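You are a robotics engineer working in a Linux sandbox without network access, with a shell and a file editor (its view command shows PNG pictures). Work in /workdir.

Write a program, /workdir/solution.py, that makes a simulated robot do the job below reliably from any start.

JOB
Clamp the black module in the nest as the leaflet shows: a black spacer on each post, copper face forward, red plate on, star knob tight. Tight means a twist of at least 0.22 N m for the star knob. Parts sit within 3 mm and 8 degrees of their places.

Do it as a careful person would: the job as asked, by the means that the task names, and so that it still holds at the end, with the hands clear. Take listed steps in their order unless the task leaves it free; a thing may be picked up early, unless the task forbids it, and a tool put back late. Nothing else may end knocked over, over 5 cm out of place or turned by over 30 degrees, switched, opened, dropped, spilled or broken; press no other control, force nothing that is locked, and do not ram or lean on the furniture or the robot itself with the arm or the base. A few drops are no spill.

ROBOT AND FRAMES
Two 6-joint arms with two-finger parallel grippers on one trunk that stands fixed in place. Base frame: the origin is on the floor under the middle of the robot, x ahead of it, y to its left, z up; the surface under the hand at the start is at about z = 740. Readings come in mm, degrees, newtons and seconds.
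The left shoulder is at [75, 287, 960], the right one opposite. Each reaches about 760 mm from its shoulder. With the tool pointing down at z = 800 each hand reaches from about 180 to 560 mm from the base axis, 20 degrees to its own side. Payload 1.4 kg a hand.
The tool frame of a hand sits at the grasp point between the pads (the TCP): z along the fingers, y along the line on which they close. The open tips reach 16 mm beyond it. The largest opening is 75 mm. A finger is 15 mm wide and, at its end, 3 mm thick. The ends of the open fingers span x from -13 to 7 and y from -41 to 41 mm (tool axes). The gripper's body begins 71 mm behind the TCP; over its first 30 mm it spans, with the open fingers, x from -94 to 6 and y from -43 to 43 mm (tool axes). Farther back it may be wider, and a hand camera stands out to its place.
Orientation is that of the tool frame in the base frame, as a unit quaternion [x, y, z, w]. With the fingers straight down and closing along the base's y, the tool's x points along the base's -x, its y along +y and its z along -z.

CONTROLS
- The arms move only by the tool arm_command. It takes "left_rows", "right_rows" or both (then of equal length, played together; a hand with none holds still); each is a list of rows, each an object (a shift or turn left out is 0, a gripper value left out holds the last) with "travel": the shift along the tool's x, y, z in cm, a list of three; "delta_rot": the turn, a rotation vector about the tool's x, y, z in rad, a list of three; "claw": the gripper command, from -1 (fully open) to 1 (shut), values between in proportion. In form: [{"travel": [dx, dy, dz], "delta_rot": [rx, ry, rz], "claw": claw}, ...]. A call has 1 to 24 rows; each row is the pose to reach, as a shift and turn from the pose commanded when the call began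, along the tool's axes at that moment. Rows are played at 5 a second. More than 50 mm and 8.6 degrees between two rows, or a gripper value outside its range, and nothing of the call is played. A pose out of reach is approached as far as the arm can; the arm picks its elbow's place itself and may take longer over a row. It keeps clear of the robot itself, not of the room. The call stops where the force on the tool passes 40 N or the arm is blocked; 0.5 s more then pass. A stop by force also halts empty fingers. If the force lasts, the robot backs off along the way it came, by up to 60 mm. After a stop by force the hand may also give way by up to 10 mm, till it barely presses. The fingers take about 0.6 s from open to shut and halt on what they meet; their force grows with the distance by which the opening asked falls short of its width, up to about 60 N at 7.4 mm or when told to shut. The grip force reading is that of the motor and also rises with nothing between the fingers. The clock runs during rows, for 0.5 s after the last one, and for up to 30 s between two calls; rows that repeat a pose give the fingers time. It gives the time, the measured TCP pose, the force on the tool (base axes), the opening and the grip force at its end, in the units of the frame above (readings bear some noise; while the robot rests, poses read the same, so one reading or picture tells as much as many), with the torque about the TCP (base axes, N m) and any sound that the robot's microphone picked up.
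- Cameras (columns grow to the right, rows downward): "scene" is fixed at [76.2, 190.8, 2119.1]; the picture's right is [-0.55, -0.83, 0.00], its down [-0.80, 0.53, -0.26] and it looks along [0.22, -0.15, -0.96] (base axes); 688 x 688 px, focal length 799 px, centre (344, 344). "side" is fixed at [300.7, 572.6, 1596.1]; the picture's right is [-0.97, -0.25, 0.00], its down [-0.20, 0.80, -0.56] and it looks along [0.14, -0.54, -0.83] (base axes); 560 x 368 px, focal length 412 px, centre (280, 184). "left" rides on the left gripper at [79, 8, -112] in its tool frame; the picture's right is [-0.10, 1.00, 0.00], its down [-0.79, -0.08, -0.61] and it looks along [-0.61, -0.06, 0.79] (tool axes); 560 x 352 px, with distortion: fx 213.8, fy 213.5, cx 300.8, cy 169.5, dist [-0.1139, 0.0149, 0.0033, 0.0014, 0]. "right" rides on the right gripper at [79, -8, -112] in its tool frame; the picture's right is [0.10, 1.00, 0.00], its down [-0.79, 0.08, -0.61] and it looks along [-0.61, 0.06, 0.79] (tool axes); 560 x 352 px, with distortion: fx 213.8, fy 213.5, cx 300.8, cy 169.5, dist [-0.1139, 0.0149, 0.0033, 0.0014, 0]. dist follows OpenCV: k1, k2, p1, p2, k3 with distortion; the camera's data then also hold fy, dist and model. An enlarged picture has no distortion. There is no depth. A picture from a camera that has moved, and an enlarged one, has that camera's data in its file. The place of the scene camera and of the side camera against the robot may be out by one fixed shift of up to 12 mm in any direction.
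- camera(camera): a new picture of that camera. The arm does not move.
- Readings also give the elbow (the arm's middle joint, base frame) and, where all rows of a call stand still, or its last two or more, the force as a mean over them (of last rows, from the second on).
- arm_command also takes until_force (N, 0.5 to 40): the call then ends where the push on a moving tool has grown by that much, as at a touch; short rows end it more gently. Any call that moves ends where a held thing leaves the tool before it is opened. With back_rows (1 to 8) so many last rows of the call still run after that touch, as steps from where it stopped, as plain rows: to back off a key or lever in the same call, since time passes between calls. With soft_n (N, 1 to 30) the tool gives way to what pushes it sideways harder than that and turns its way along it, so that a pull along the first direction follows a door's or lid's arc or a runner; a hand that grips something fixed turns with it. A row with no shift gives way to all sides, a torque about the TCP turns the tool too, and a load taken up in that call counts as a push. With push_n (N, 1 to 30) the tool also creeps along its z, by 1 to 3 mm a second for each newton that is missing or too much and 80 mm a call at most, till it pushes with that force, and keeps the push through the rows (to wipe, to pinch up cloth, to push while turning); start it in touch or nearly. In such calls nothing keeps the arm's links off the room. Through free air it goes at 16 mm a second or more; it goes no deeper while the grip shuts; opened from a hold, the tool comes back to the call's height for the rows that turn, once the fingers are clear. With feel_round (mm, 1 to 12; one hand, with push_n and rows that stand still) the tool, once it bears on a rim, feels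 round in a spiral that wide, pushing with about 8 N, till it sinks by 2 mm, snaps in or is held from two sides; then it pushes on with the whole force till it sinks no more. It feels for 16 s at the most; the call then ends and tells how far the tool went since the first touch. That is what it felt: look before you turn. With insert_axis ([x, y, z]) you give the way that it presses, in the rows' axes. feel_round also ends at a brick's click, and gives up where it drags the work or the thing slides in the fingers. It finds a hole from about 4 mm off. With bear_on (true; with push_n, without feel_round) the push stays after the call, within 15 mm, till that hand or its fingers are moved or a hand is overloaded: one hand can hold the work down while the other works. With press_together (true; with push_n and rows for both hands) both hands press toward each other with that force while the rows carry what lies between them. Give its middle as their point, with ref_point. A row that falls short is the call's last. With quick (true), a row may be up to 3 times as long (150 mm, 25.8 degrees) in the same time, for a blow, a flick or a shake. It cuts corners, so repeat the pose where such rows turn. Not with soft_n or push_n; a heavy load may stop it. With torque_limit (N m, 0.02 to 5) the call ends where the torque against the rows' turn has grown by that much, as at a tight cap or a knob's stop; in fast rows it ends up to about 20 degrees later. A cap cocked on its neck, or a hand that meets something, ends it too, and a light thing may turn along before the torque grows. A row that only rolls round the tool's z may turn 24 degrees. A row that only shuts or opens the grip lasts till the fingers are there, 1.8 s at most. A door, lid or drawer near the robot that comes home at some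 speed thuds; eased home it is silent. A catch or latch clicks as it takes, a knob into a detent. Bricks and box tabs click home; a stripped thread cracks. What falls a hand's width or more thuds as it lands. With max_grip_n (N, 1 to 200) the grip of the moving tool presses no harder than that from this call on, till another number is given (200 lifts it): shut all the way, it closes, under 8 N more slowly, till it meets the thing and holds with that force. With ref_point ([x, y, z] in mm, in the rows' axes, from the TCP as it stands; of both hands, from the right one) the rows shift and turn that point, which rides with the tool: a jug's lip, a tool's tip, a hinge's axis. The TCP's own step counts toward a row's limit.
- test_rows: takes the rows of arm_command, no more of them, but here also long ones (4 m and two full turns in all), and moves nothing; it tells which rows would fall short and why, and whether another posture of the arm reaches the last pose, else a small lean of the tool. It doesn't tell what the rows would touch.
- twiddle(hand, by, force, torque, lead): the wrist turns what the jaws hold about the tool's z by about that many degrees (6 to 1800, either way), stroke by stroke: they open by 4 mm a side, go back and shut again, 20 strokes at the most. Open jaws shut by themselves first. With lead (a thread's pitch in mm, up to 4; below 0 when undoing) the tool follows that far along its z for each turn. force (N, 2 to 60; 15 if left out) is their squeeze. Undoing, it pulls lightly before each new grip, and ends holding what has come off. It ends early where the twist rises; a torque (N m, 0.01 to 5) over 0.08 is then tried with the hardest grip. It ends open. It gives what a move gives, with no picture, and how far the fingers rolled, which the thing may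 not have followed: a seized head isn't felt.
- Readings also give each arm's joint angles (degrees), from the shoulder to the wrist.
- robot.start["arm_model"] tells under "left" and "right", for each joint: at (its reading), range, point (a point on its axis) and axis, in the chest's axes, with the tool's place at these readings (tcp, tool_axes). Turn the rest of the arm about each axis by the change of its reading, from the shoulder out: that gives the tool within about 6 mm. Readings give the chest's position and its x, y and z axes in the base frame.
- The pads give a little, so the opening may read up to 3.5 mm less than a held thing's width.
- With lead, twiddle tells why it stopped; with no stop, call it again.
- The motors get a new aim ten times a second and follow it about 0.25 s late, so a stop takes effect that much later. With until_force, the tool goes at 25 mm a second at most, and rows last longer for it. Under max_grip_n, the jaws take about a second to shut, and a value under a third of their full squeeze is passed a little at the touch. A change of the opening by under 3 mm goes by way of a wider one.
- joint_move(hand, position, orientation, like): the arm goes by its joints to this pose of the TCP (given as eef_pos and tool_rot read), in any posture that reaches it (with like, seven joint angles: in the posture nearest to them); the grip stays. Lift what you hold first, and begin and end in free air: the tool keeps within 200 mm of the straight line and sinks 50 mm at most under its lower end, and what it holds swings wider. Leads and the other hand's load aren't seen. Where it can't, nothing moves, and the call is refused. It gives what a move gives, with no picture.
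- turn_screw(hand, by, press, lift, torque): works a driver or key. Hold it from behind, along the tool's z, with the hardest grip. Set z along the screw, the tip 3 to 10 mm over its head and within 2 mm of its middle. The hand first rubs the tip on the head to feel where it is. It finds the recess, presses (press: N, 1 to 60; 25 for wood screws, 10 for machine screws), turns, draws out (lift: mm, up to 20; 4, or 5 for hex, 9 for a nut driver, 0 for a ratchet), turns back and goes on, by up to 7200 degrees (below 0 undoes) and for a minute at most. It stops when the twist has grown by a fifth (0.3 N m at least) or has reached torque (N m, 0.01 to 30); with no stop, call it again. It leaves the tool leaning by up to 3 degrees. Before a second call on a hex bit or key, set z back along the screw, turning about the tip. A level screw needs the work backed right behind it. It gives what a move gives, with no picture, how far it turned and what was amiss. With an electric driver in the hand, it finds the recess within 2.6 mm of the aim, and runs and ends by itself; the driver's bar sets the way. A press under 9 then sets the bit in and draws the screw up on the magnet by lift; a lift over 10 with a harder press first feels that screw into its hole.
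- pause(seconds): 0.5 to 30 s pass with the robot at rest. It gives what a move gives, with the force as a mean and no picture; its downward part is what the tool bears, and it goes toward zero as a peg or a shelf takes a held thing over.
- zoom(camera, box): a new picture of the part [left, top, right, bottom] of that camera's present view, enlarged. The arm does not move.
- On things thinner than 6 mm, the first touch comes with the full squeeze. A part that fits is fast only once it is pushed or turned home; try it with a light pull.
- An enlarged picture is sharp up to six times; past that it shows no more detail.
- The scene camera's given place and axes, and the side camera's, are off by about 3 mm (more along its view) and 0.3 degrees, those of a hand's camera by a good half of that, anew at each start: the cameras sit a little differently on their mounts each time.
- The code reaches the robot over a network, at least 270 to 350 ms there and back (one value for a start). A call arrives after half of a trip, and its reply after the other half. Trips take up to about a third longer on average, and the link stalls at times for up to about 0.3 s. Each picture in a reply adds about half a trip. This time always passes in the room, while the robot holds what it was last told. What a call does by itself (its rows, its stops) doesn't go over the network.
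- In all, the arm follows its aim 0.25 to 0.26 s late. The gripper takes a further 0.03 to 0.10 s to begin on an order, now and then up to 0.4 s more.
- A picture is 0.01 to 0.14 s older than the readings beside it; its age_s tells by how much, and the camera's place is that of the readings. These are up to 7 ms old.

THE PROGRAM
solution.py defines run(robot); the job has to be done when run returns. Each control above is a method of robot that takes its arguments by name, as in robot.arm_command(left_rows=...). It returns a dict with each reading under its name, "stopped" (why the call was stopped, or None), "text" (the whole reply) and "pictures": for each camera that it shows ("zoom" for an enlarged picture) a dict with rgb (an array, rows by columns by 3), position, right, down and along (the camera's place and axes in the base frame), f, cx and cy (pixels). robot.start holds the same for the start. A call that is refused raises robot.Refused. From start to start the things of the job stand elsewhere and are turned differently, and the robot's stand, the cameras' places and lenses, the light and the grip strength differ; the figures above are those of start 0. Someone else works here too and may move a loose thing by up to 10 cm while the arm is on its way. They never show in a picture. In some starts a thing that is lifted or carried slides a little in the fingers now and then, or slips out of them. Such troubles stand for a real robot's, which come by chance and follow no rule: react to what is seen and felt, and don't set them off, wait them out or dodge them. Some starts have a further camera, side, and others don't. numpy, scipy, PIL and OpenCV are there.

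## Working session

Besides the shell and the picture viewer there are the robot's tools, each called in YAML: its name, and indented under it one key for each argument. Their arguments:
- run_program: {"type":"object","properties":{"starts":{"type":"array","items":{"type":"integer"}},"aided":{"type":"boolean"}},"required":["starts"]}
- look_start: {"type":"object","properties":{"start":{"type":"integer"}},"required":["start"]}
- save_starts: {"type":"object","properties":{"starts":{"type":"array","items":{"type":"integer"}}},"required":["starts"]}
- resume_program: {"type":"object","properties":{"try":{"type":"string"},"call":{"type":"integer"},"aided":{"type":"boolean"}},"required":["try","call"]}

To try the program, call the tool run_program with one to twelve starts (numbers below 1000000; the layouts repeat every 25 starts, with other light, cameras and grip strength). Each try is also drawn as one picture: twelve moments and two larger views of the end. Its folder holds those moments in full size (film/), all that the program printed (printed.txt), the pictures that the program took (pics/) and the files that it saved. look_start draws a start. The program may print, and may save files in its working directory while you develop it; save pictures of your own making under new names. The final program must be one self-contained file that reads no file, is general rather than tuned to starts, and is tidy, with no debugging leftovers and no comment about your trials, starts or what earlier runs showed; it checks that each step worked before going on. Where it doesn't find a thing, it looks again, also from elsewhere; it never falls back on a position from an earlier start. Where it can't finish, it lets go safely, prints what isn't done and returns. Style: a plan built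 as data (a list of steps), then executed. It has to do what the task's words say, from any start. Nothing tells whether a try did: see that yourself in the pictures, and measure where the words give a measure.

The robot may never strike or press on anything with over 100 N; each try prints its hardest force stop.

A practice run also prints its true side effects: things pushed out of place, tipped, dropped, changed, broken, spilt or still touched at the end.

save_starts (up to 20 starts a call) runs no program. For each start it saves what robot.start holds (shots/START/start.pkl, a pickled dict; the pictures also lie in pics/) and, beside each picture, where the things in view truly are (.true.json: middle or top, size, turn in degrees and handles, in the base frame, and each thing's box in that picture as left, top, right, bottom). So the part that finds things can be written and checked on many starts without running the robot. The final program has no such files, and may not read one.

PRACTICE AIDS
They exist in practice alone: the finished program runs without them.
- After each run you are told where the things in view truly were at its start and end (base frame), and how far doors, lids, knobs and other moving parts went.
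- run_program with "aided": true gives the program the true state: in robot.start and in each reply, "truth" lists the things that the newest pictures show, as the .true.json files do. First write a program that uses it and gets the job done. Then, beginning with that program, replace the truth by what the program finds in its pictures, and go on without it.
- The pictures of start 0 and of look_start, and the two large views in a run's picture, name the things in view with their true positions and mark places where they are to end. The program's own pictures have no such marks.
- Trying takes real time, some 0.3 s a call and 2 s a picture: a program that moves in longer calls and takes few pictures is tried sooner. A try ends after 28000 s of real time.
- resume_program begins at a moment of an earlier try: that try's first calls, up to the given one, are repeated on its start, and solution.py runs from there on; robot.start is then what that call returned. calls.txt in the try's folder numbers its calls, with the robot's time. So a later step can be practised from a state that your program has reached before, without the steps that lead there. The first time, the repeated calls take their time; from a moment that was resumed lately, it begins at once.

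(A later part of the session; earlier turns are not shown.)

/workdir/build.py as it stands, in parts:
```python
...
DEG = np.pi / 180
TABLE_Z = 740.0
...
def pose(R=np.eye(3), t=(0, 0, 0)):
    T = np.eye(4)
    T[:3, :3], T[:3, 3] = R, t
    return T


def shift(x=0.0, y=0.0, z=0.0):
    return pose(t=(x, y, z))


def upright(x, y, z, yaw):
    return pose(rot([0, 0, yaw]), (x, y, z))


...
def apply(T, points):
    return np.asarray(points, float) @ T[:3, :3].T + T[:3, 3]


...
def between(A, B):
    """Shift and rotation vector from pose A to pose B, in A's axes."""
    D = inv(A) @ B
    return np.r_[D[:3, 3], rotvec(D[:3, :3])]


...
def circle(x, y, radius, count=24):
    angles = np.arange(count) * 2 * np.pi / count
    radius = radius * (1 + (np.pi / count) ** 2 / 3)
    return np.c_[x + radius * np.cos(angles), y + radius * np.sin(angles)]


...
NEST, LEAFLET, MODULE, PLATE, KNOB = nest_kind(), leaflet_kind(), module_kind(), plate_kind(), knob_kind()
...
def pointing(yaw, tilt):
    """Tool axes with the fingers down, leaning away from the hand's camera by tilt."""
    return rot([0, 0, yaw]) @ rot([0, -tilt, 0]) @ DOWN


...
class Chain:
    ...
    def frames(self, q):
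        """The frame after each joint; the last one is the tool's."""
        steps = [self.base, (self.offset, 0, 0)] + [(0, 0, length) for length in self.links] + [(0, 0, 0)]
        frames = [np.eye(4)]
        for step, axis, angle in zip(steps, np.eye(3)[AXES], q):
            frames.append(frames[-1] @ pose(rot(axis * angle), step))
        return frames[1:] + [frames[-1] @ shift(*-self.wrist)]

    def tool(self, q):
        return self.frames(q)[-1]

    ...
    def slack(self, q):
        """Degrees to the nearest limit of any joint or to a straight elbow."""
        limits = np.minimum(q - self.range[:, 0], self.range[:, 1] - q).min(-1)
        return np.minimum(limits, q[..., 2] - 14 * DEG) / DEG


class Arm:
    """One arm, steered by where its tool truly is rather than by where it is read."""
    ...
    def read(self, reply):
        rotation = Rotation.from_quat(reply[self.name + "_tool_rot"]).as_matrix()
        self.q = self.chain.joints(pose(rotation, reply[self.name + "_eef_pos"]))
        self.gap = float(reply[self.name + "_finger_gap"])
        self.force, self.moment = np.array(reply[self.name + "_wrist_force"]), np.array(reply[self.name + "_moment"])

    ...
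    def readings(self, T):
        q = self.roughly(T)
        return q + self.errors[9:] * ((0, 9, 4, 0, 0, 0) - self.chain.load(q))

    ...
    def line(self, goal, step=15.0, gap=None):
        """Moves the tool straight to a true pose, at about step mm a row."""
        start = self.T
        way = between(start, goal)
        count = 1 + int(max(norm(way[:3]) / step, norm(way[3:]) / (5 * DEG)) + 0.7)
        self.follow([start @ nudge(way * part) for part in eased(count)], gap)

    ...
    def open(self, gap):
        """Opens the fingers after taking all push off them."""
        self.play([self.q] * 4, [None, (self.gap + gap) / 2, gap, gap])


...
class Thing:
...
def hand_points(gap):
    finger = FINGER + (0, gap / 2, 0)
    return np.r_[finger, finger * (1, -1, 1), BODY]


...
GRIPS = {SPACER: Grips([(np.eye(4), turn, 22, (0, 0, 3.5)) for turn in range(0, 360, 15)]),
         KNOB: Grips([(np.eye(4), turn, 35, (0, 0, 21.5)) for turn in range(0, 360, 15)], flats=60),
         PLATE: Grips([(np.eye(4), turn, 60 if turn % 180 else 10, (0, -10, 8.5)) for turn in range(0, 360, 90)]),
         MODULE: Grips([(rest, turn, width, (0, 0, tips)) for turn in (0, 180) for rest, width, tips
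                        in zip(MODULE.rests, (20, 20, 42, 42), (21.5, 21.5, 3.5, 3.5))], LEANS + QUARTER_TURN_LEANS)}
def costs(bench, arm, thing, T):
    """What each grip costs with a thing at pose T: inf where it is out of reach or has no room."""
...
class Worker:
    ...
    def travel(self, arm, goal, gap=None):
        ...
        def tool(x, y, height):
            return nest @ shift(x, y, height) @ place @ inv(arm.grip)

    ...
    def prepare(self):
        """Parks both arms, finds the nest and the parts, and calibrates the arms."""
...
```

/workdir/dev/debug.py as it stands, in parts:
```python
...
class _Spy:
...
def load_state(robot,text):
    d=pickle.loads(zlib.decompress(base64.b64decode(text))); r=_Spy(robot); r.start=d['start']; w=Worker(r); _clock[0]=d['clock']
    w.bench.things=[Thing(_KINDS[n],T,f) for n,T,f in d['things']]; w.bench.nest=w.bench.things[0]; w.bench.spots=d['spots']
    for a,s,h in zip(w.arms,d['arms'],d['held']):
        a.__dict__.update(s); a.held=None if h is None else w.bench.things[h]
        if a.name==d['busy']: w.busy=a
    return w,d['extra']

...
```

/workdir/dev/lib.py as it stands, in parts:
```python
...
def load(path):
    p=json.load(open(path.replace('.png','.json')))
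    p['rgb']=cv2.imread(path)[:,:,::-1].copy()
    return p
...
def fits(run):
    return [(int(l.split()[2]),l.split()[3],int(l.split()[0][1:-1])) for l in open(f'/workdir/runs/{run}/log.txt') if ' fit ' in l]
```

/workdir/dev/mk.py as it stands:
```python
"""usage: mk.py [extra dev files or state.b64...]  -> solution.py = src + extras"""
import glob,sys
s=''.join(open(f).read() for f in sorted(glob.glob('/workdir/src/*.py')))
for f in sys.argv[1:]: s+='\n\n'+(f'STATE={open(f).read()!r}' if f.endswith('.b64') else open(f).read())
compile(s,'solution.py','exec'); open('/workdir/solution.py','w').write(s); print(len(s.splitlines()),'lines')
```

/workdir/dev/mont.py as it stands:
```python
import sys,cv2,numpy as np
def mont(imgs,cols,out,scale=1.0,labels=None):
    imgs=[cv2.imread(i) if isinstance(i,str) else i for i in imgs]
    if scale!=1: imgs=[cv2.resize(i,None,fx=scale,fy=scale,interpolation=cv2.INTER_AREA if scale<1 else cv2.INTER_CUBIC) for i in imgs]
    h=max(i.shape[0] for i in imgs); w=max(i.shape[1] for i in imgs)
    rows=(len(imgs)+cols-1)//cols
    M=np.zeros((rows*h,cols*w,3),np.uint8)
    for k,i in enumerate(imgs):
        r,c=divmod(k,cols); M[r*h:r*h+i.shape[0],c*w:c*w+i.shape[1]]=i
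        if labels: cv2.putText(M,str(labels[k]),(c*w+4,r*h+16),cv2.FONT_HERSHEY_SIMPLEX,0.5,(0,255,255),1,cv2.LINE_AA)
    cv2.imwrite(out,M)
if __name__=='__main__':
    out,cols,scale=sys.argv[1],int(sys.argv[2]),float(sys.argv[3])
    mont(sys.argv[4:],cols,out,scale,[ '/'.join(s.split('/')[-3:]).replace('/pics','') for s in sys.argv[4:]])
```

run_program:
  starts: [56,82,60,53]

```text
start 56: the program ran to its end; ended at 1544 s after 281 calls; force stops 0; side effects: none; picture: runs/021_start56/film.png
truly, at the start (base frame, mm): sample module middle [464.0, 33.0, 761.0], turned -111.0 degrees; clamp plate middle [495.0, -400.0, 750.0], turned 38.0 degrees; nest spacer middle [413.0, -167.0, 748.0], turned 157.0 degrees; nest spacer middle [553.0, 124.0, 748.0], turned -170.0 degrees; nest spacer middle [396.0, -56.0, 748.0], turned 28.0 degrees; nest spacer middle [529.0, 14.0, 748.0], turned 118.0 degrees; star knob middle [473.0, -196.0, 757.0], turned -110.0 degrees; electronic load middle [483.0, 620.0, 799.0], turned -90.0 degrees
truly, at the end (base frame, mm): sample module middle [420.0, 137.0, 785.0], turned 152.0 degrees; clamp plate middle [495.0, -400.0, 750.0], turned 38.0 degrees; nest spacer middle [413.0, -167.0, 748.0], turned 157.0 degrees; nest spacer middle [553.0, 124.0, 748.0], turned -170.0 degrees; nest spacer middle [396.0, -56.0, 748.0], turned 28.0 degrees; nest spacer middle [529.0, 14.0, 748.0], turned 118.0 degrees; star knob middle [473.0, -196.0, 757.0], turned -110.0 degrees; electronic load middle [483.0, 620.0, 799.0], turned -90.0 degrees
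Trouble (put the module in its pocket, copper face forward): let go on purpose
Trouble (put the module in its pocket, copper face forward): the module cannot be brought within reach
Trouble (put the module in its pocket, copper face forward): the module cannot be brought within reach
Trouble (put the module in its pocket, copper face forward): the module cannot be brought within reach
Trouble (put the module in its pocket, copper face forward): the module cannot be brought within reach
Trouble (put the module in its pocket, copper face forward): the module cannot be brought within reach
Not done: put the module in its pocket, copper face forward

start 82: the program ran to its end; ended at 385 s after 136 calls; force stops 0; side effects: none; picture: runs/021_start82/film.png
truly, at the start (base frame, mm): sample module middle [441.0, 135.0, 761.0], turned 172.0 degrees; clamp plate middle [586.0, -265.0, 750.0], turned -155.0 degrees; nest spacer middle [302.0, -78.0, 748.0], turned 77.0 degrees; nest spacer middle [440.0, 70.0, 748.0], turned 179.0 degrees; nest spacer middle [293.0, 125.0, 748.0], turned 25.0 degrees; nest spacer middle [344.0, 19.0, 748.0], turned -120.0 degrees; star knob middle [262.0, 49.0, 757.0], turned 34.0 degrees; nest leaflet middle [641.0, 53.0, 873.0], turned -93.0 degrees
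truly, at the end (base frame, mm): sample module middle [435.0, -73.0, 771.0], turned -90.0 degrees; clamp plate middle [586.0, -265.0, 750.0], turned -155.0 degrees; nest spacer middle [302.0, -78.0, 748.0], turned 77.0 degrees; nest spacer middle [437.0, 41.0, 748.0], turned -177.0 degrees; nest spacer middle [293.0, 125.0, 748.0], turned 25.0 degrees; nest spacer middle [344.0, 19.0, 748.0], turned -120.0 degrees; star knob middle [262.0, 49.0, 757.0], turned 34.0 degrees; nest leaflet middle [641.0, 53.0, 873.0], turned -93.0 degrees; electronic load middle [383.0, 670.0, 799.0], turned -90.0 degrees
Trouble (put the module in its pocket, copper face forward): let go on purpose
The module is clamped and the knob is tight.

start 60: the program ran to its end; ended at 309 s after 127 calls; force stops 0; side effects: none; picture: runs/021_start60/film.png
truly, at the start (base frame, mm): sample module middle [348.0, 168.0, 761.0], turned 85.0 degrees; clamp plate middle [474.0, -275.0, 750.0], turned 148.0 degrees; nest spacer middle [301.0, 63.0, 748.0], turned 14.0 degrees; nest spacer middle [540.0, 318.0, 748.0], turned -157.0 degrees; nest spacer middle [314.0, 344.0, 748.0], turned 97.0 degrees; nest spacer middle [427.0, 210.0, 748.0], turned -97.0 degrees; star knob middle [385.0, 44.0, 757.0], turned 10.0 degrees; nest leaflet middle [635.0, 37.0, 873.0], turned -93.0 degrees
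truly, at the end (base frame, mm): sample module middle [435.0, 27.0, 771.0], turned -90.0 degrees; clamp plate middle [474.0, -275.0, 750.0], turned 148.0 degrees; nest spacer middle [301.0, 63.0, 748.0], turned 14.0 degrees; nest spacer middle [540.0, 318.0, 748.0], turned -157.0 degrees; nest spacer middle [314.0, 344.0, 748.0], turned 97.0 degrees; nest spacer middle [427.0, 210.0, 748.0], turned -97.0 degrees; star knob middle [385.0, 44.0, 757.0], turned 10.0 degrees; nest leaflet middle [635.0, 37.0, 873.0], turned -93.0 degrees; long sleeve middle [398.0, -675.0, 773.0], turned -90.0 degrees; long sleeve middle [463.0, -675.0, 773.0], turned -90.0 degrees
Trouble (put the module in its pocket, copper face forward): let go on purpose
The module is clamped and the knob is tight.

start 53: the program ran to its end; ended at 495 s after 186 calls; force stops 0; side effects: none; picture: runs/021_start53/film.png
truly, at the start (base frame, mm): sample module middle [339.0, -299.0, 761.0], turned -109.0 degrees; clamp plate middle [485.0, -368.0, 750.0], turned 69.0 degrees; nest spacer middle [317.0, -129.0, 748.0], turned -82.0 degrees; nest spacer middle [417.0, 126.0, 748.0], turned 121.0 degrees; nest spacer middle [489.0, 247.0, 748.0], turned 35.0 degrees; nest spacer middle [338.0, 124.0, 748.0], turned 149.0 degrees; star knob middle [343.0, -210.0, 757.0], turned -21.0 degrees; nest leaflet middle [636.0, -32.0, 873.0], turned -90.0 degrees
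truly, at the end (base frame, mm): sample module middle [294.0, -27.0, 750.0], turned -48.0 degrees; clamp plate middle [485.0, -368.0, 750.0], turned 69.0 degrees; nest spacer middle [317.0, -129.0, 748.0], turned -82.0 degrees; nest spacer middle [417.0, 126.0, 748.0], turned 121.0 degrees; nest spacer middle [489.0, 247.0, 748.0], turned 35.0 degrees; nest spacer middle [338.0, 124.0, 748.0], turned 149.0 degrees; star knob middle [343.0, -210.0, 757.0], turned -21.0 degrees; electronic load middle [383.0, 670.0, 799.0], turned -90.0 degrees; long sleeve middle [398.0, -775.0, 773.0], turned -90.0 degrees
Trouble (put the module in its pocket, copper face forward): let go on purpose
Trouble (put the module in its pocket, copper face forward): the right arm stopped in row 10 (right hand): the held thing left the tool; the commanded pose is now the measured one
Trouble (put the module in its pocket, copper face forward): the right arm stopped in row 6 (right hand): the held thing left the tool; the commanded pose is now the measured one
Trouble (put the module in its pocket, copper face forward): the fingers closed to 0 mm on the module
Trouble (put the module in its pocket, copper face forward): the fingers closed to 0 mm on the module
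Trouble (put the module in its pocket, copper face forward): the fingers closed to 0 mm on the module
Not done: put the module in its pocket, copper face forward
```

```bash
cd /workdir && for r in 56 53; do echo == $r; awk '/DROPPED/{f=1} f' runs/021_start$r/log.txt | grep -v ' fit \|STATE\|STEP' | head -48 | cut -c1-170; done
```

```text
== 56
[48] DROPPED -1
[48] TROUBLE put the module in its pocket, copper face forward let go on purpose
[52] transfer module right False 90 86.61
[54] sight [(0.96, 82, 0.97)]
[56] sight [(0.92, 132, 0.97)]
[60] sight [(0.87, 139, 0.96)]
[61] shut [-1.3  0.3 -1.4  0.  -0.4 -0.1] 41.2
[65] setting 5 3.16 [-1.2 -1.6  2.7]
[67] transfer module right False 30 51.94
[70] sight [(0.92, 36, 0.9)]
[70] transfer module left False 90 89.25
[75] sight [(0.99, 72, 0.99)]
[75] transfer module right False 30 52.08
[80] sight [(0.93, 41, 0.91)]
[80] transfer module left False 90 89.24
[85] sight [(0.99, 73, 0.99)]
[85] transfer module right False 30 51.93
[90] sight [(0.91, 42, 0.91)]
[90] transfer module left False 90 89.24
[95] sight [(0.97, 69, 0.99)]
[95] transfer module right False 30 52.03
[100] sight [(0.93, 42, 0.91)]
[100] transfer module left False 90 89.24
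[105] sight [(1.0, 73, 0.99)]
[105] TROUBLE put the module in its pocket, copper face forward the module cannot be brought within reach
[106] transfer module right False 30 52.14
[111] sight [(0.93, 43, 0.92)]
[111] transfer module left False 90 89.24
[116] sight [(0.99, 73, 0.99)]
[116] transfer module right False 30 52.03
[121] sight [(0.91, 41, 0.91)]
[121] transfer module left False 90 89.24
[126] sight [(0.97, 70, 0.99)]
[126] transfer module right False 30 52.12
[131] sight [(0.91, 40, 0.91)]
[131] transfer module left False 90 89.24
[136] sight [(0.99, 73, 0.99)]
[136] transfer module right False 30 52.13
[141] sight [(0.93, 39, 0.91)]
[141] transfer module left False 90 89.24
[146] sight [(0.97, 67, 0.99)]
[146] transfer module right False 30 51.73
[151] sight [(0.86, 37, 0.9)]
[151] TROUBLE put the module in its pocket, copper face forward the module cannot be brought within reach
[152] transfer module left False 90 89.25
[157] sight [(0.99, 76, 0.99)]
[157] transfer module right False 30 52.1
[162] sight [(0.91, 39, 0.91)]
== 53
[55] DROPPED -1
[55] TROUBLE put the module in its pocket, copper face forward let go on purpose
[66] transfer module right False 90 75.28
[69] sight [(1.0, 89, 0.93)]
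[71] sight [(0.98, 131, 0.93)]
[74] sight [(1.0, 130, 0.92)]
[75] shut [ 0.1  0.5  0.6 -0.3  0.1  0.2] 41.4
[79] setting 5 0.03 [-0.3 -0.1  3.6]
[81] transfer module left False 30 45.95
[86] sight [(1.0, 65, 0.87)]
[88] sight [(0.97, 121, 0.85)]
[92] sight [(0.9, 114, 0.7)]
[93] shut [-1.8  1.3  0.5 -0.4 -0.1 -0.1] 19.4
[98] setting 5 9.49 [-3.5  0.5  5.2]
[100] transfer module right True 10 16.83
[105] sight [(0.94, 45, 0.95)]
[107] sight [(0.94, 159, 0.87)]
[111] sight [(0.92, 160, 0.7)]
[113] shut [-1.3 -1.1  0.7 -0.2 -0.3  0.1] 19.3
[115] STOPPED stopped in row 10 (right hand): the held thing left the tool; the commanded pose is now the measured one
[115] TROUBLE put the module in its pocket, copper face forward the right arm stopped in row 10 (right hand): the held thing left the tool; the commanded pose is now the 
[118] transfer module left False 90 79.88
[124] sight [(1.0, 60, 0.96)]
[124] transfer module right False 90 76.52
[129] sight [(1.0, 90, 0.94)]
[131] sight [(0.98, 129, 0.94)]
[135] sight [(0.96, 130, 0.95)]
[136] shut [ 0.  -0.2 -0.5 -0.4  0.1  0.2] 41.2
[137] STOPPED stopped in row 6 (right hand): the held thing left the tool; the commanded pose is now the measured one
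[137] TROUBLE put the module in its pocket, copper face forward the right arm stopped in row 6 (right hand): the held thing left the tool; the commanded pose is now the m
[140] transfer module right False 90 76.45
[143] sight [(1.0, 89, 0.94)]
[145] sight [(1.0, 139, 0.95)]
[149] sight [(0.99, 146, 0.95)]
[152] shut [-24.3  -1.   38.3  -0.   -0.3  -0. ] 0.0
[152] TROUBLE put the module in its pocket, copper face forward the fingers closed to 0 mm on the module
[154] transfer module right False 90 76.45
[156] sight [(0.98, 89, 0.94)]
[158] sight [(1.0, 141, 0.95)]
[162] sight [(1.0, 150, 0.95)]
[165] shut [-33.8   0.5  55.8   0.1  -0.   -0.3] 0.0
[165] TROUBLE put the module in its pocket, copper face forward the fingers closed to 0 mm on the module
[167] transfer module right False 90 76.43
[169] sight [(0.97, 94, 0.93)]
[171] sight [(0.98, 146, 0.95)]
[178] sight [(0.96, 150, 0.95)]
[183] shut [-94.5 -11.  146.1   2.5  -1.6   1.9] 0.0
[183] TROUBLE put the module in its pocket, copper face forward the fingers closed to 0 mm on the module
```

```bash
cd /workdir && for r in 82 60; do echo == $r; awk '/DROPPED/{f=1} f' runs/021_start$r/log.txt | grep -v ' fit \|STATE\|STEP' | head -48 | cut -c1-170; done
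```

```text
== 82
[59] DROPPED 1
[59] TROUBLE put the module in its pocket, copper face forward let go on purpose
[63] transfer module left False 90 83.38
[65] sight [(0.85, 98, 0.93)]
[67] sight [(0.75, 156, 0.94)]
[71] sight [(0.62, 153, 0.95)]
[73] shut [ 0.4  0.5  1.   0.  -0.   0. ] 41.4
[78] setting 5 2.28 [-2.1  2.7  3.1]
[80] transfer module left False 30 51.03
[83] sight [(0.84, 37, 0.89)]
[83] transfer module right False 90 89.15
[88] sight [(0.89, 87, 0.9)]
[88] transfer module left False 30 51.29
[93] sight [(0.8, 78, 0.83)]
[95] sight [(0.91, 146, 0.82)]
[99] sight [(0.83, 128, 0.67)]
[100] shut [ 0.5  2.1 -0.2 -0.4  0.2  0.1] 19.8
[105] setting 5 5.78 [-2.2  0.1  5.2]
[107] transfer module right True 20 20.13
[112] sight [(0.98, 45, 0.92)]
[114] sight [(0.98, 172, 0.92)]
[118] sight [(1.0, 175, 0.79)]
[121] shut [ 0.2 -0.2 -0.6  0.1  0.1 -0. ] 19.6
[127] above [ 1.3 -0.2 23.4] [0. 0.]
[129] trimmed [ 0.4 -0.2 22.8]
[130] down [-0.1 -0.7 11.1] [0.1 0.8 0.9]
[131] down [-0.4 -0.8 -1.6] [-0.1 -0.4  1.4]
[132] down [ 0.3 -0.5 -2.3] [-5.6 -1.9  0.8]
[133] seen [-0.  -1.  -1.8] [-5.6 -1.9  0.8]
[136] confirm [-1.  -0.1  0.1] 1.0 57 0.92
== 60
[56] DROPPED -1
[56] TROUBLE put the module in its pocket, copper face forward let go on purpose
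[60] transfer module left False 90 77.2
[62] sight [(1.0, 89, 0.93)]
[64] sight [(0.99, 130, 0.95)]
[68] sight [(0.99, 138, 0.95)]
[69] shut [ 1.   0.2 -0.1 -0.2 -0.1  0.1] 41.2
[74] setting 5 5.25 [-1.2  0.4  5.5]
[76] transfer module right False 30 46.45
[81] sight [(1.0, 61, 0.9)]
[83] sight [(1.0, 109, 0.87)]
[87] sight [(0.93, 100, 0.68)]
[90] shut [-1.9 -0.5 -1.7  0.3 -0.6  0.1] 19.5
[95] setting 5 1.24 [-3.7 -2.2  4.4]
[97] transfer module left True 10 16.77
[102] sight [(1.0, 31, 0.93)]
[104] sight [(0.99, 147, 0.9)]
[108] sight [(0.99, 150, 0.8)]
[110] shut [ 1.   0.9  1.1 -0.   0.  -0.1] 19.4
[117] above [-0.8 -1.7 21.9] [0. 0.]
[120] trimmed [-0.1 -0.2 22.4]
[121] down [-0.1 -1.2 13.2] [ 0.1 -0.2  1.5]
[122] down [-0.1 -1.1 -0.7] [ 0.5 -0.5 -0.1]
[123] down [ 0.1 -0.9 -2.5] [-1.1  0.1  0.5]
[124] seen [-0.2  0.1 -2.4] [-1.1  0.1  0.5]
[127] confirm [-0.3 -0.1  0.4] 0.99 84 0.92
```

```bash
cd /workdir && grep -n ' fit ' runs/021_start56/log.txt | awk '$1~/\[(70|75)\]/' ; grep ' fit ' runs/021_start53/log.txt | awk '$1~/\[(86|88|92|143|145|149|178)\]/'; python3 - <<'E'
exec(open('dev/lib.py').read())
ims=[]
for run,cs in (('021_start56',(70,75)),('021_start53',(86,88,92,143,149,178)),('021_start82',(71,83,88,99))):
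    F=fits(run)
    for c in cs:
        ns=[n for n,who,k in F if k==c]
        sh={n:float([l for l in open(f'runs/{run}/log.txt') if f' fit {n} ' in l][0].split()[4]) for n in ns}
        n=max(sh,key=sh.get)
        ims.append(cv2.resize(cv2.imread(f'runs/{run}/f{n:03d}.jpg'),(480,300)))
cv2.imwrite('/tmp/a.png',np.vstack([np.hstack(ims[i:i+4]) for i in range(0,12,4)]))
E
```

```text
44:[70]  fit 24 sight 0.97 74 [ 0.3 -2.4  0.4 -3.2 -0.1 -0.1]
45:[70]  fit 25 sight 0.51 23 [ 0.1  1.2  0.9  1.6 -0.  -0. ]
46:[70]  fit 26 sight 0.92 36 [-0.6  0.9  0.4  3.1 -0.   0.1]
47:[70]  fit 27 sight 0.56 54 [ 0.  -1.  -0.  -2.  -0.  -0.1]
50:[75]  fit 28 sight 0.95 69 [ 2.7 -5.  -0.9  0.6  0.1  0. ]
51:[75]  fit 29 sight 0.55 47 [-0.7 -5.   1.3 -2.2 -0.1  0. ]
52:[75]  fit 30 sight 0.99 72 [-1.  -3.1  0.6 -1.7  0.1 -0. ]
53:[75]  fit 31 sight 0.37 41 [-0.5 -1.9  1.1 -1.7 -0.   0. ]
[86]  fit 25 sight 1.0 65 [ 0.2 -0.3 -1.4 -0.9  0.   0.1]
[86]  fit 26 sight 1.0 29 [ 0.1 -0.6 -0.4 -2.9 -0.  -0.1]
[86]  fit 27 sight 0.92 35 [ 0.   0.5 -0.3  2.2 -0.  -0.1]
[86]  fit 28 sight 0.72 69 [-0.3  2.3 -1.1  2.6 -0.   0.1]
[88]  fit 29 sight 0.97 121 [-1.6  0.8 -0.9 -0.1 -0.1  0.2]
[92]  fit 30 sight 0.9 114 [-1.6 -0.3 -1.5  0.  -0.1  0.3]
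[143]  fit 47 sight 1.0 89 [-0.1  1.7  0.1 -0.   0.1  0. ]
[143]  fit 48 sight 0.41 47 [ 1.3 -0.7 -0.2 -0.  -0.2 -0. ]
[143]  fit 49 sight 1.0 87 [-0.   1.7  0.1  0.   0.1 -0. ]
[143]  fit 50 sight 0.36 48 [ 0.6 -0.7  0.6 -0.  -0.1 -0. ]
[145]  fit 51 sight 1.0 139 [-0.5  0.2 -0.1 -0.   0.1  0. ]
[149]  fit 52 sight 0.99 146 [ 1.6 -0.  -0.5 -0.  -0.3 -0. ]
[178]  fit 64 sight 0.96 150 [ 0.1 -0.3  0.1 -0.1 -0.  -0. ]
```

View /tmp/a.png

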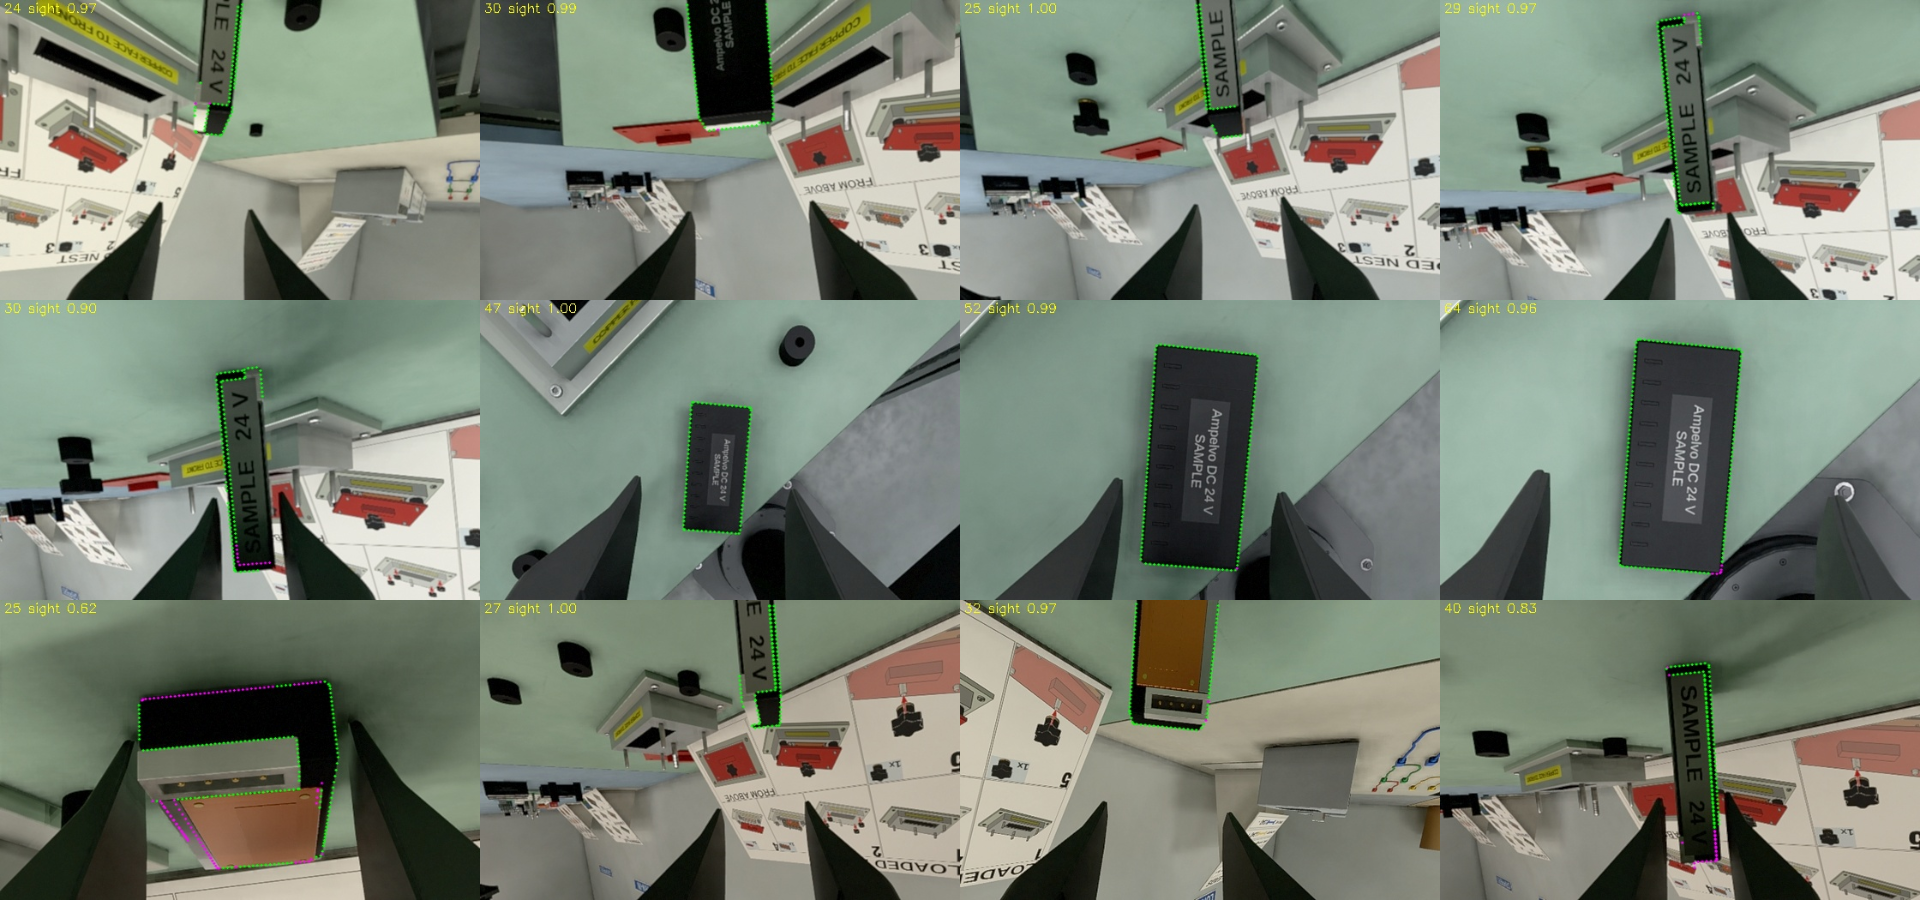

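View /workdir/runs/021_start53/film.png

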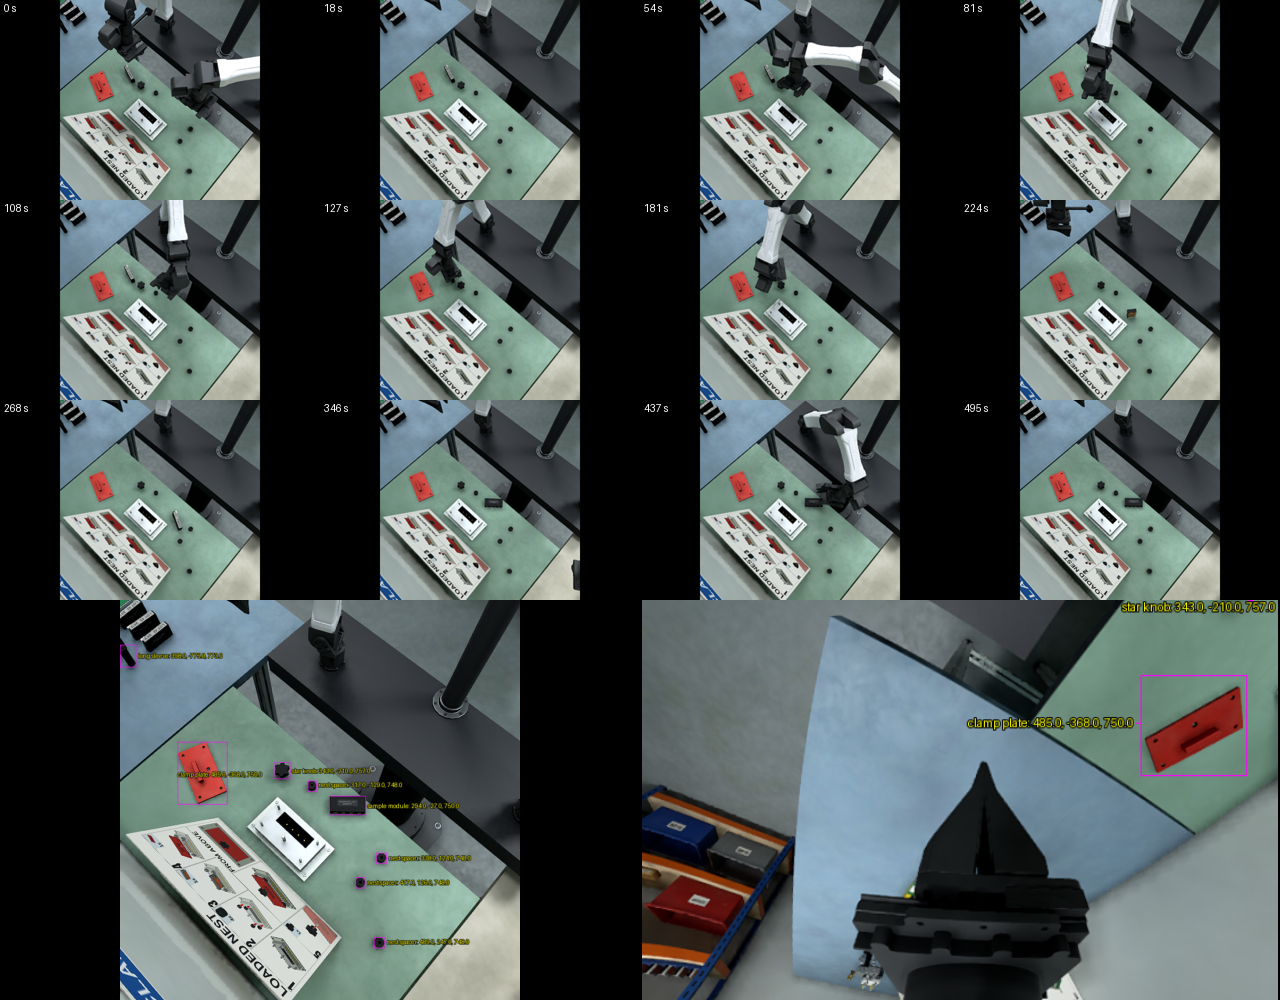

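```bash
cd /workdir && grep STATE runs/021_start53/log.txt; cat > dev/p7.py <<'E'
def run(robot):
    w,i=load_state(robot,STATE); arm=w.arms[1]
    arm.read(robot.start)
    def test(T):
        way=between(arm.asked,arm.chain.tool(arm.readings(T)))
        return robot.test_rows(right_rows=[{"travel":(way[:3]/10).tolist(),"delta_rot":way[3:].tolist()}])
    M=upright(294,-27,TABLE_Z,-48*DEG)@MODULE.rests[2]
    c=costs(w.bench,arm,Thing(MODULE,M),M); print(c)
    first=True
    for s,l in zip(*np.nonzero(np.isfinite(c))):
        T=M@GRIPS[MODULE].T[s,l]; r=test(T)
        if first: print({k:v for k,v in r.items() if k!='text'}); first=False
        print(s,l,(arm.readings(T)/DEG).round(),apply(T,hand_points(53))[:,0].min().round(),r['text'][:420].replace('\n',' '))
E
python3 dev/mk.py dev/debug.py runs/021_start53/state138.b64 dev/p7.py
```

```text
[0] STATE 0
[42] STATE 1
[56] STATE 1
[116] STATE 1
[138] STATE 1
[154] STATE 1
[167] STATE 1
1566 lines
```

resume_program:
  try: "021_start53"
  call: 138

```text
start 53: the program ran to its end; ended at 360 s after 14 calls; force stops 1, the hardest at 40 N; side effects: none; picture: runs/022_start53/film.png
truly, at the start (base frame, mm): sample module middle [339.0, -299.0, 761.0], turned -109.0 degrees; clamp plate middle [485.0, -368.0, 750.0], turned 69.0 degrees; nest spacer middle [317.0, -129.0, 748.0], turned -82.0 degrees; nest spacer middle [417.0, 126.0, 748.0], turned 121.0 degrees; nest spacer middle [489.0, 247.0, 748.0], turned 35.0 degrees; nest spacer middle [338.0, 124.0, 748.0], turned 149.0 degrees; star knob middle [343.0, -210.0, 757.0], turned -21.0 degrees; nest leaflet middle [636.0, -32.0, 873.0], turned -90.0 degrees
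truly, at the end (base frame, mm): sample module middle [303.0, -271.0, 761.0], turned -150.0 degrees; clamp plate middle [485.0, -368.0, 750.0], turned 69.0 degrees; nest spacer middle [317.0, -129.0, 748.0], turned -76.0 degrees; nest spacer middle [417.0, 126.0, 748.0], turned 121.0 degrees; nest spacer middle [489.0, 247.0, 748.0], turned 35.0 degrees; nest spacer middle [338.0, 124.0, 748.0], turned 149.0 degrees; star knob middle [404.0, -229.0, 757.0], turned 148.0 degrees; electronic load middle [383.0, 670.0, 799.0], turned -90.0 degrees; nest leaflet middle [636.0, -32.0, 873.0], turned -90.0 degrees
[[ inf  inf  inf  inf  inf  inf  inf  inf]
 [ inf  inf  inf  inf  inf  inf  inf  inf]
 [ 6.1  6.7  8.8 11.2 14.3 18.6 19.2  inf]
 [ inf  inf  inf  inf  inf  inf  inf  inf]
 [ inf  inf  inf  inf  inf  inf  inf  inf]
 [ inf  inf  inf  inf  inf  inf  inf  inf]
 [ 5.7  6.3  7.9  9.5 14.   inf 29.7 10.8]
 [ inf  inf  inf  inf  inf  inf  inf  inf]]
{'stopped': None, 'every row is in reach': '', 'pictures': {}}
2 0 [41. 38. 95. 50. -2. 89.] 205.0 every row is in reach
2 1 [45. 38. 94. 52.  8. 94.] 189.0 every row is in reach
2 2 [50. 39. 92. 56. 18. 99.] 176.0 every row is in reach
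2 3 [ 53.  41.  89.  59.  25. 103.] 169.0 every row is in reach
2 4 [ 56.  43.  87.  63.  30. 107.] 163.0 right hand would fall short: row 1 (row 1: the arm would meet the robot's body; short by 23.0 mm and 48.0 degrees; another posture of the arm reaches the last pose)
2 5 [ 58.  45.  84.  67.  34. 111.] 160.0 right hand would fall short: row 1 (row 1: the arm would meet the robot's body; short by 28.0 mm and 58.0 degrees; another posture of the arm reaches the last pose)
2 6 [ 60.  45.  83.  67.  31. 112.] 149.0 right hand would fall short: row 1 (row 1: the arm would meet the robot's body; short by 27.0 mm and 56.0 degrees; another posture of the arm reaches the last pose)
6 0 [ 53.  39.  92.  52.  -2. -78.] 186.0 every row is in reach
6 1 [ 49.  38.  94.  50. -12. -83.] 195.0 every row is in reach
6 2 [ 44.  37.  95.  50. -22. -88.] 204.0 every row is in reach
6 3 [ 41.  38.  94.  51. -29. -91.] 212.0 every row is in reach
6 4 [ 38.  39.  94.  53. -35. -95.] 219.0 every row is in reach
6 6 [  34.   40.   92.   56.  -37. -100.] 235.0 every row is in reach
6 7 [ 67.  55.  75.  68.  25. -61.] 145.0 every row is in reach
```

```bash
cd /workdir && cat > dev/p7.py <<'E'
def run(robot):
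    class S(_Spy):
        def __getattr__(s,n):
            def f(**k):
                out=_Spy.__getattr__(s,n)(**k); s.last=out; return out
            return f
    r=S(robot); w=Worker(r); w.prepare(); arm=w.arms[1]
    def test(T):
        way=between(arm.asked,arm.chain.tool(arm.readings(T)))
        return robot.test_rows(right_rows=[{"travel":(way[:3]/10).tolist(),"delta_rot":way[3:].tolist()}])['text']
    M=upright(294,-27,TABLE_Z,-48*DEG)@MODULE.rests[2]; T=M@GRIPS[MODULE].T[6,7]
    w.travel(arm,shift(z=85)@T,53)
    print(test(T))
    for z in (50,25,10):
        arm.line(shift(z=z)@T,8); print(z,between(arm.T,shift(z=z)@T),arm.force,[k for k in r.last if not k.startswith(('left','right','chest'))],r.last['text'][:200].split('\n')[0])
    arm.line(shift(z=85)@T,8);print(between(arm.T,shift(z=85)@T))
    rng=np.random.default_rng(0); out=[]
    while len(out)<500:
        R=pointing(rng.uniform(-np.pi,np.pi),rng.uniform(-60,62)*DEG); T=pose(R,(rng.uniform(230,400),rng.uniform(-350,150),rng.uniform(750,880)))
        q=arm.readings(T); P=apply(T,hand_points(53))
        if arm.chain.slack(q)<3 or P[:,2].min()<741 or P[:,0].min()>230: continue
        out.append((T,q,test(T)))
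    pickle.dump(out,open('tests.pkl','wb'))
E
python3 dev/mk.py dev/debug.py dev/p7.py
```

```text
1574 lines
```

run_program:
  starts: [53]

```text
start 53: the program ran to its end; ended at 298 s after 550 calls; force stops 0; side effects: none; picture: runs/023_start53/film.png
truly, at the start (base frame, mm): sample module middle [339.0, -299.0, 761.0], turned -109.0 degrees; clamp plate middle [485.0, -368.0, 750.0], turned 69.0 degrees; nest spacer middle [317.0, -129.0, 748.0], turned -82.0 degrees; nest spacer middle [417.0, 126.0, 748.0], turned 121.0 degrees; nest spacer middle [489.0, 247.0, 748.0], turned 35.0 degrees; nest spacer middle [338.0, 124.0, 748.0], turned 149.0 degrees; star knob middle [343.0, -210.0, 757.0], turned -21.0 degrees; nest leaflet middle [636.0, -32.0, 873.0], turned -90.0 degrees
truly, at the end (base frame, mm): sample module middle [339.0, -299.0, 761.0], turned -109.0 degrees; clamp plate middle [485.0, -368.0, 750.0], turned 69.0 degrees; nest spacer middle [317.0, -129.0, 748.0], turned -82.0 degrees; nest spacer middle [417.0, 126.0, 748.0], turned 121.0 degrees; nest spacer middle [489.0, 247.0, 748.0], turned 35.0 degrees; nest spacer middle [338.0, 124.0, 748.0], turned 149.0 degrees; star knob middle [343.0, -210.0, 757.0], turned -21.0 degrees; electronic load middle [383.0, 670.0, 799.0], turned -90.0 degrees; nest leaflet middle [636.0, -32.0, 873.0], turned -90.0 degrees
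every row is in reach
50 [ 0.4 -0.7 -0.9  0.  -0.  -0. ] [-0.1 -0.9  1.4] ['stopped', 'text', 'time_s', 'pictures'] time_s: 123.9
25 [-0.  -0.1 -0.1 -0.  -0.   0. ] [1.1 0.2 1.6] ['stopped', 'text', 'time_s', 'pictures'] time_s: 125.5
10 [ 1.1 -0.6 -0.2  0.   0.   0. ] [0.7 0.3 0.8] ['stopped', 'text', 'time_s', 'pictures'] time_s: 127.0
[-0.5 -0.5 -1.2  0.  -0.  -0. ]
```

```bash
cd /workdir && cat > /tmp/t.py <<'E'
exec(open('/workdir/dev/lib.py').read())
import collections,re
D=pickle.load(open('runs/023_start53/tests.pkl','rb'))
st=pickle.load(open(sorted(glob.glob('shots/*/start.pkl'))[0],'rb'))
class R: start=st
arm=Arm(R,'right')
print(collections.Counter(re.sub(r'[\d.]+','#',t)[:150] for _,_,t in D).most_common(8))
import matplotlib; matplotlib.use('Agg'); import matplotlib.pyplot as plt
fig,ax=plt.subplots(2,3,figsize=(18,11))
for T,q,t in D:
    ok='every row' in t; c='g' if ok else 'r'
    F=arm.chain.frames(q); P=apply(T,hand_points(53)); p=P[P[:,0].argmin()]
    ax[0,0].plot(p[0],p[2],c+'.'); ax[1,0].plot(p[0],p[1],c+'.')
    w=F[4][:3,3]; ax[0,1].plot(w[0],w[2],c+'.'); ax[1,1].plot(w[0],w[1],c+'.')
    ax[0,2].plot(q[5]/DEG,q[4]/DEG,c+'.'); ax[1,2].plot(q[3]/DEG,q[2]/DEG,c+'.')
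plt.tight_layout(); plt.savefig('/tmp/a.png',dpi=80)
E
python3 /tmp/t.py; sed -n '139,153p' runs/021_start53/calls.txt
```

```text
[('every row is in reach', 351), ("right hand would fall short: row # (row #: the arm would meet the robot's body; short by # mm and # degrees; no clear posture reaches the last pose fr", 70), ('right hand would fall short: row # (row #: joint # at its end (# is at the shoulder); short by # mm and # degrees; another posture of the arm reaches ', 63), ("right hand would fall short: row # (row #: the arm would meet the robot's body; short by # mm and # degrees; another posture of the arm reaches the la", 13), ('right hand would fall short: row # (row #: joint # at its end (# is at the shoulder); short by # mm and # degrees; no clear posture reaches the last p', 2), ("right hand would fall short: row # (row #: the arm can't take that pose from this posture; short by # mm and # degrees; another posture of the arm rea", 1)]
139 373.3 s zoom
140 374.0 s zoom
141 390.9 s arm_command
142 391.9 s joint_move
143 392.3 s zoom
144 394.6 s arm_command
145 394.9 s zoom
146 398.3 s arm_command
147 400.7 s arm_command
148 403.2 s arm_command
149 403.6 s zoom
150 406.3 s arm_command
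151 408.8 s arm_command
152 411.0 s arm_command
153 412.6 s arm_commandTraceback (most recent call last):
  File "/tmp/t.py", line 8, in <module>
    import matplotlib; matplotlib.use('Agg'); import matplotlib.pyplot as plt
    ^^^^^^^^^^^^^^^^^
ModuleNotFoundError: No module named 'matplotlib'
```

View /tmp/a.png

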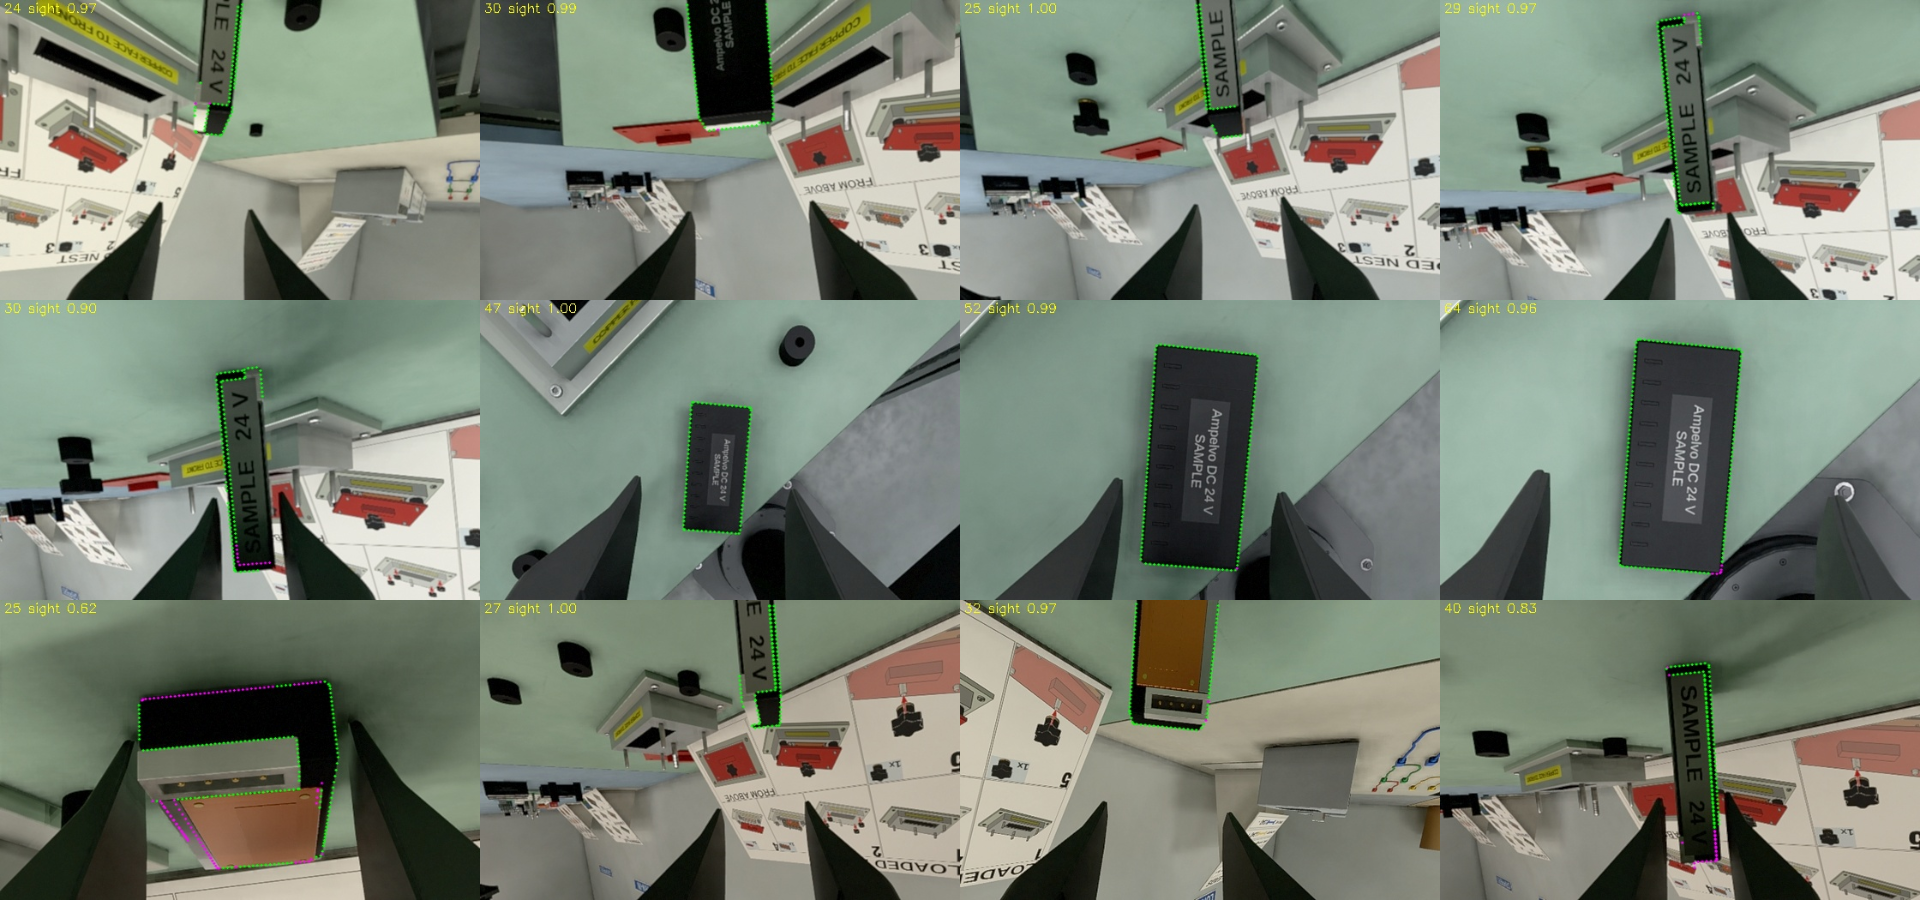

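```bash
cd /workdir && cat > /tmp/t.py <<'E'
exec(open('/workdir/dev/lib.py').read())
D=pickle.load(open('runs/023_start53/tests.pkl','rb'))
st=pickle.load(open(sorted(glob.glob('shots/*/start.pkl'))[0],'rb'))
class R: start=st
arm=Arm(R,'right')
rows=[]
for T,q,t in D:
    if 'every row' in t: c=(0,160,0)
    elif "robot's body" in t and 'no clear' in t: c=(0,0,255)
    elif "robot's body" in t: c=(255,0,255)
    else: continue
    F=arm.chain.frames(q); P=apply(F[6],hand_points(53)); p=P[P[:,0].argmin()]
    rows.append((c,p,F[4][:3,3],F[3][:3,3],q/DEG))
def plot(f,name):
    xy=np.array([f(r) for r in rows]); lo,hi=xy.min(0),xy.max(0); im=np.full((360,460,3),255,np.uint8)
    px=lambda v:(int(30+(v[0]-lo[0])/(hi[0]-lo[0])*420),int(335-(v[1]-lo[1])/(hi[1]-lo[1])*315))
    for x in np.arange(np.ceil(lo[0]/40)*40,hi[0],40): cv2.line(im,px((x,lo[1])),px((x,hi[1])),(220,)*3); cv2.putText(im,str(int(x)),(px((x,0))[0]-10,352),0,.35,(0,0,0))
    for y in np.arange(np.ceil(lo[1]/40)*40,hi[1],40): cv2.line(im,px((lo[0],y)),px((hi[0],y)),(220,)*3); cv2.putText(im,str(int(y)),(0,px((0,y))[1]),0,.35,(0,0,0))
    for r,v in zip(rows,xy): cv2.circle(im,px(v),2,r[0],-1)
    cv2.putText(im,name,(40,14),0,.45,(0,0,0)); return im
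ims=[plot(lambda r:r[1][[0,2]],'hand minx: x,z'),plot(lambda r:r[2][[0,2]],'swing joint x,z'),plot(lambda r:r[3][[0,2]],'pitch joint x,z'),
     plot(lambda r:r[1][[0,1]],'hand minx: x,y'),plot(lambda r:r[2][[0,1]],'swing x,y'),plot(lambda r:r[4][[3,2]],'q3,q2')]
cv2.imwrite('/tmp/a.png',np.vstack([np.hstack(ims[:3]),np.hstack(ims[3:])]))
M=upright(294,-27,TABLE_Z,-48*DEG)@MODULE.rests[2]; T=M@GRIPS[MODULE].T[6,7]; F=arm.chain.frames(arm.readings(T)); print(F[4][:3,3],F[3][:3,3])
E
python3 /tmp/t.py
```

```text
[198.92  83.44 888.09] [205.03 100.31 959.89]
```

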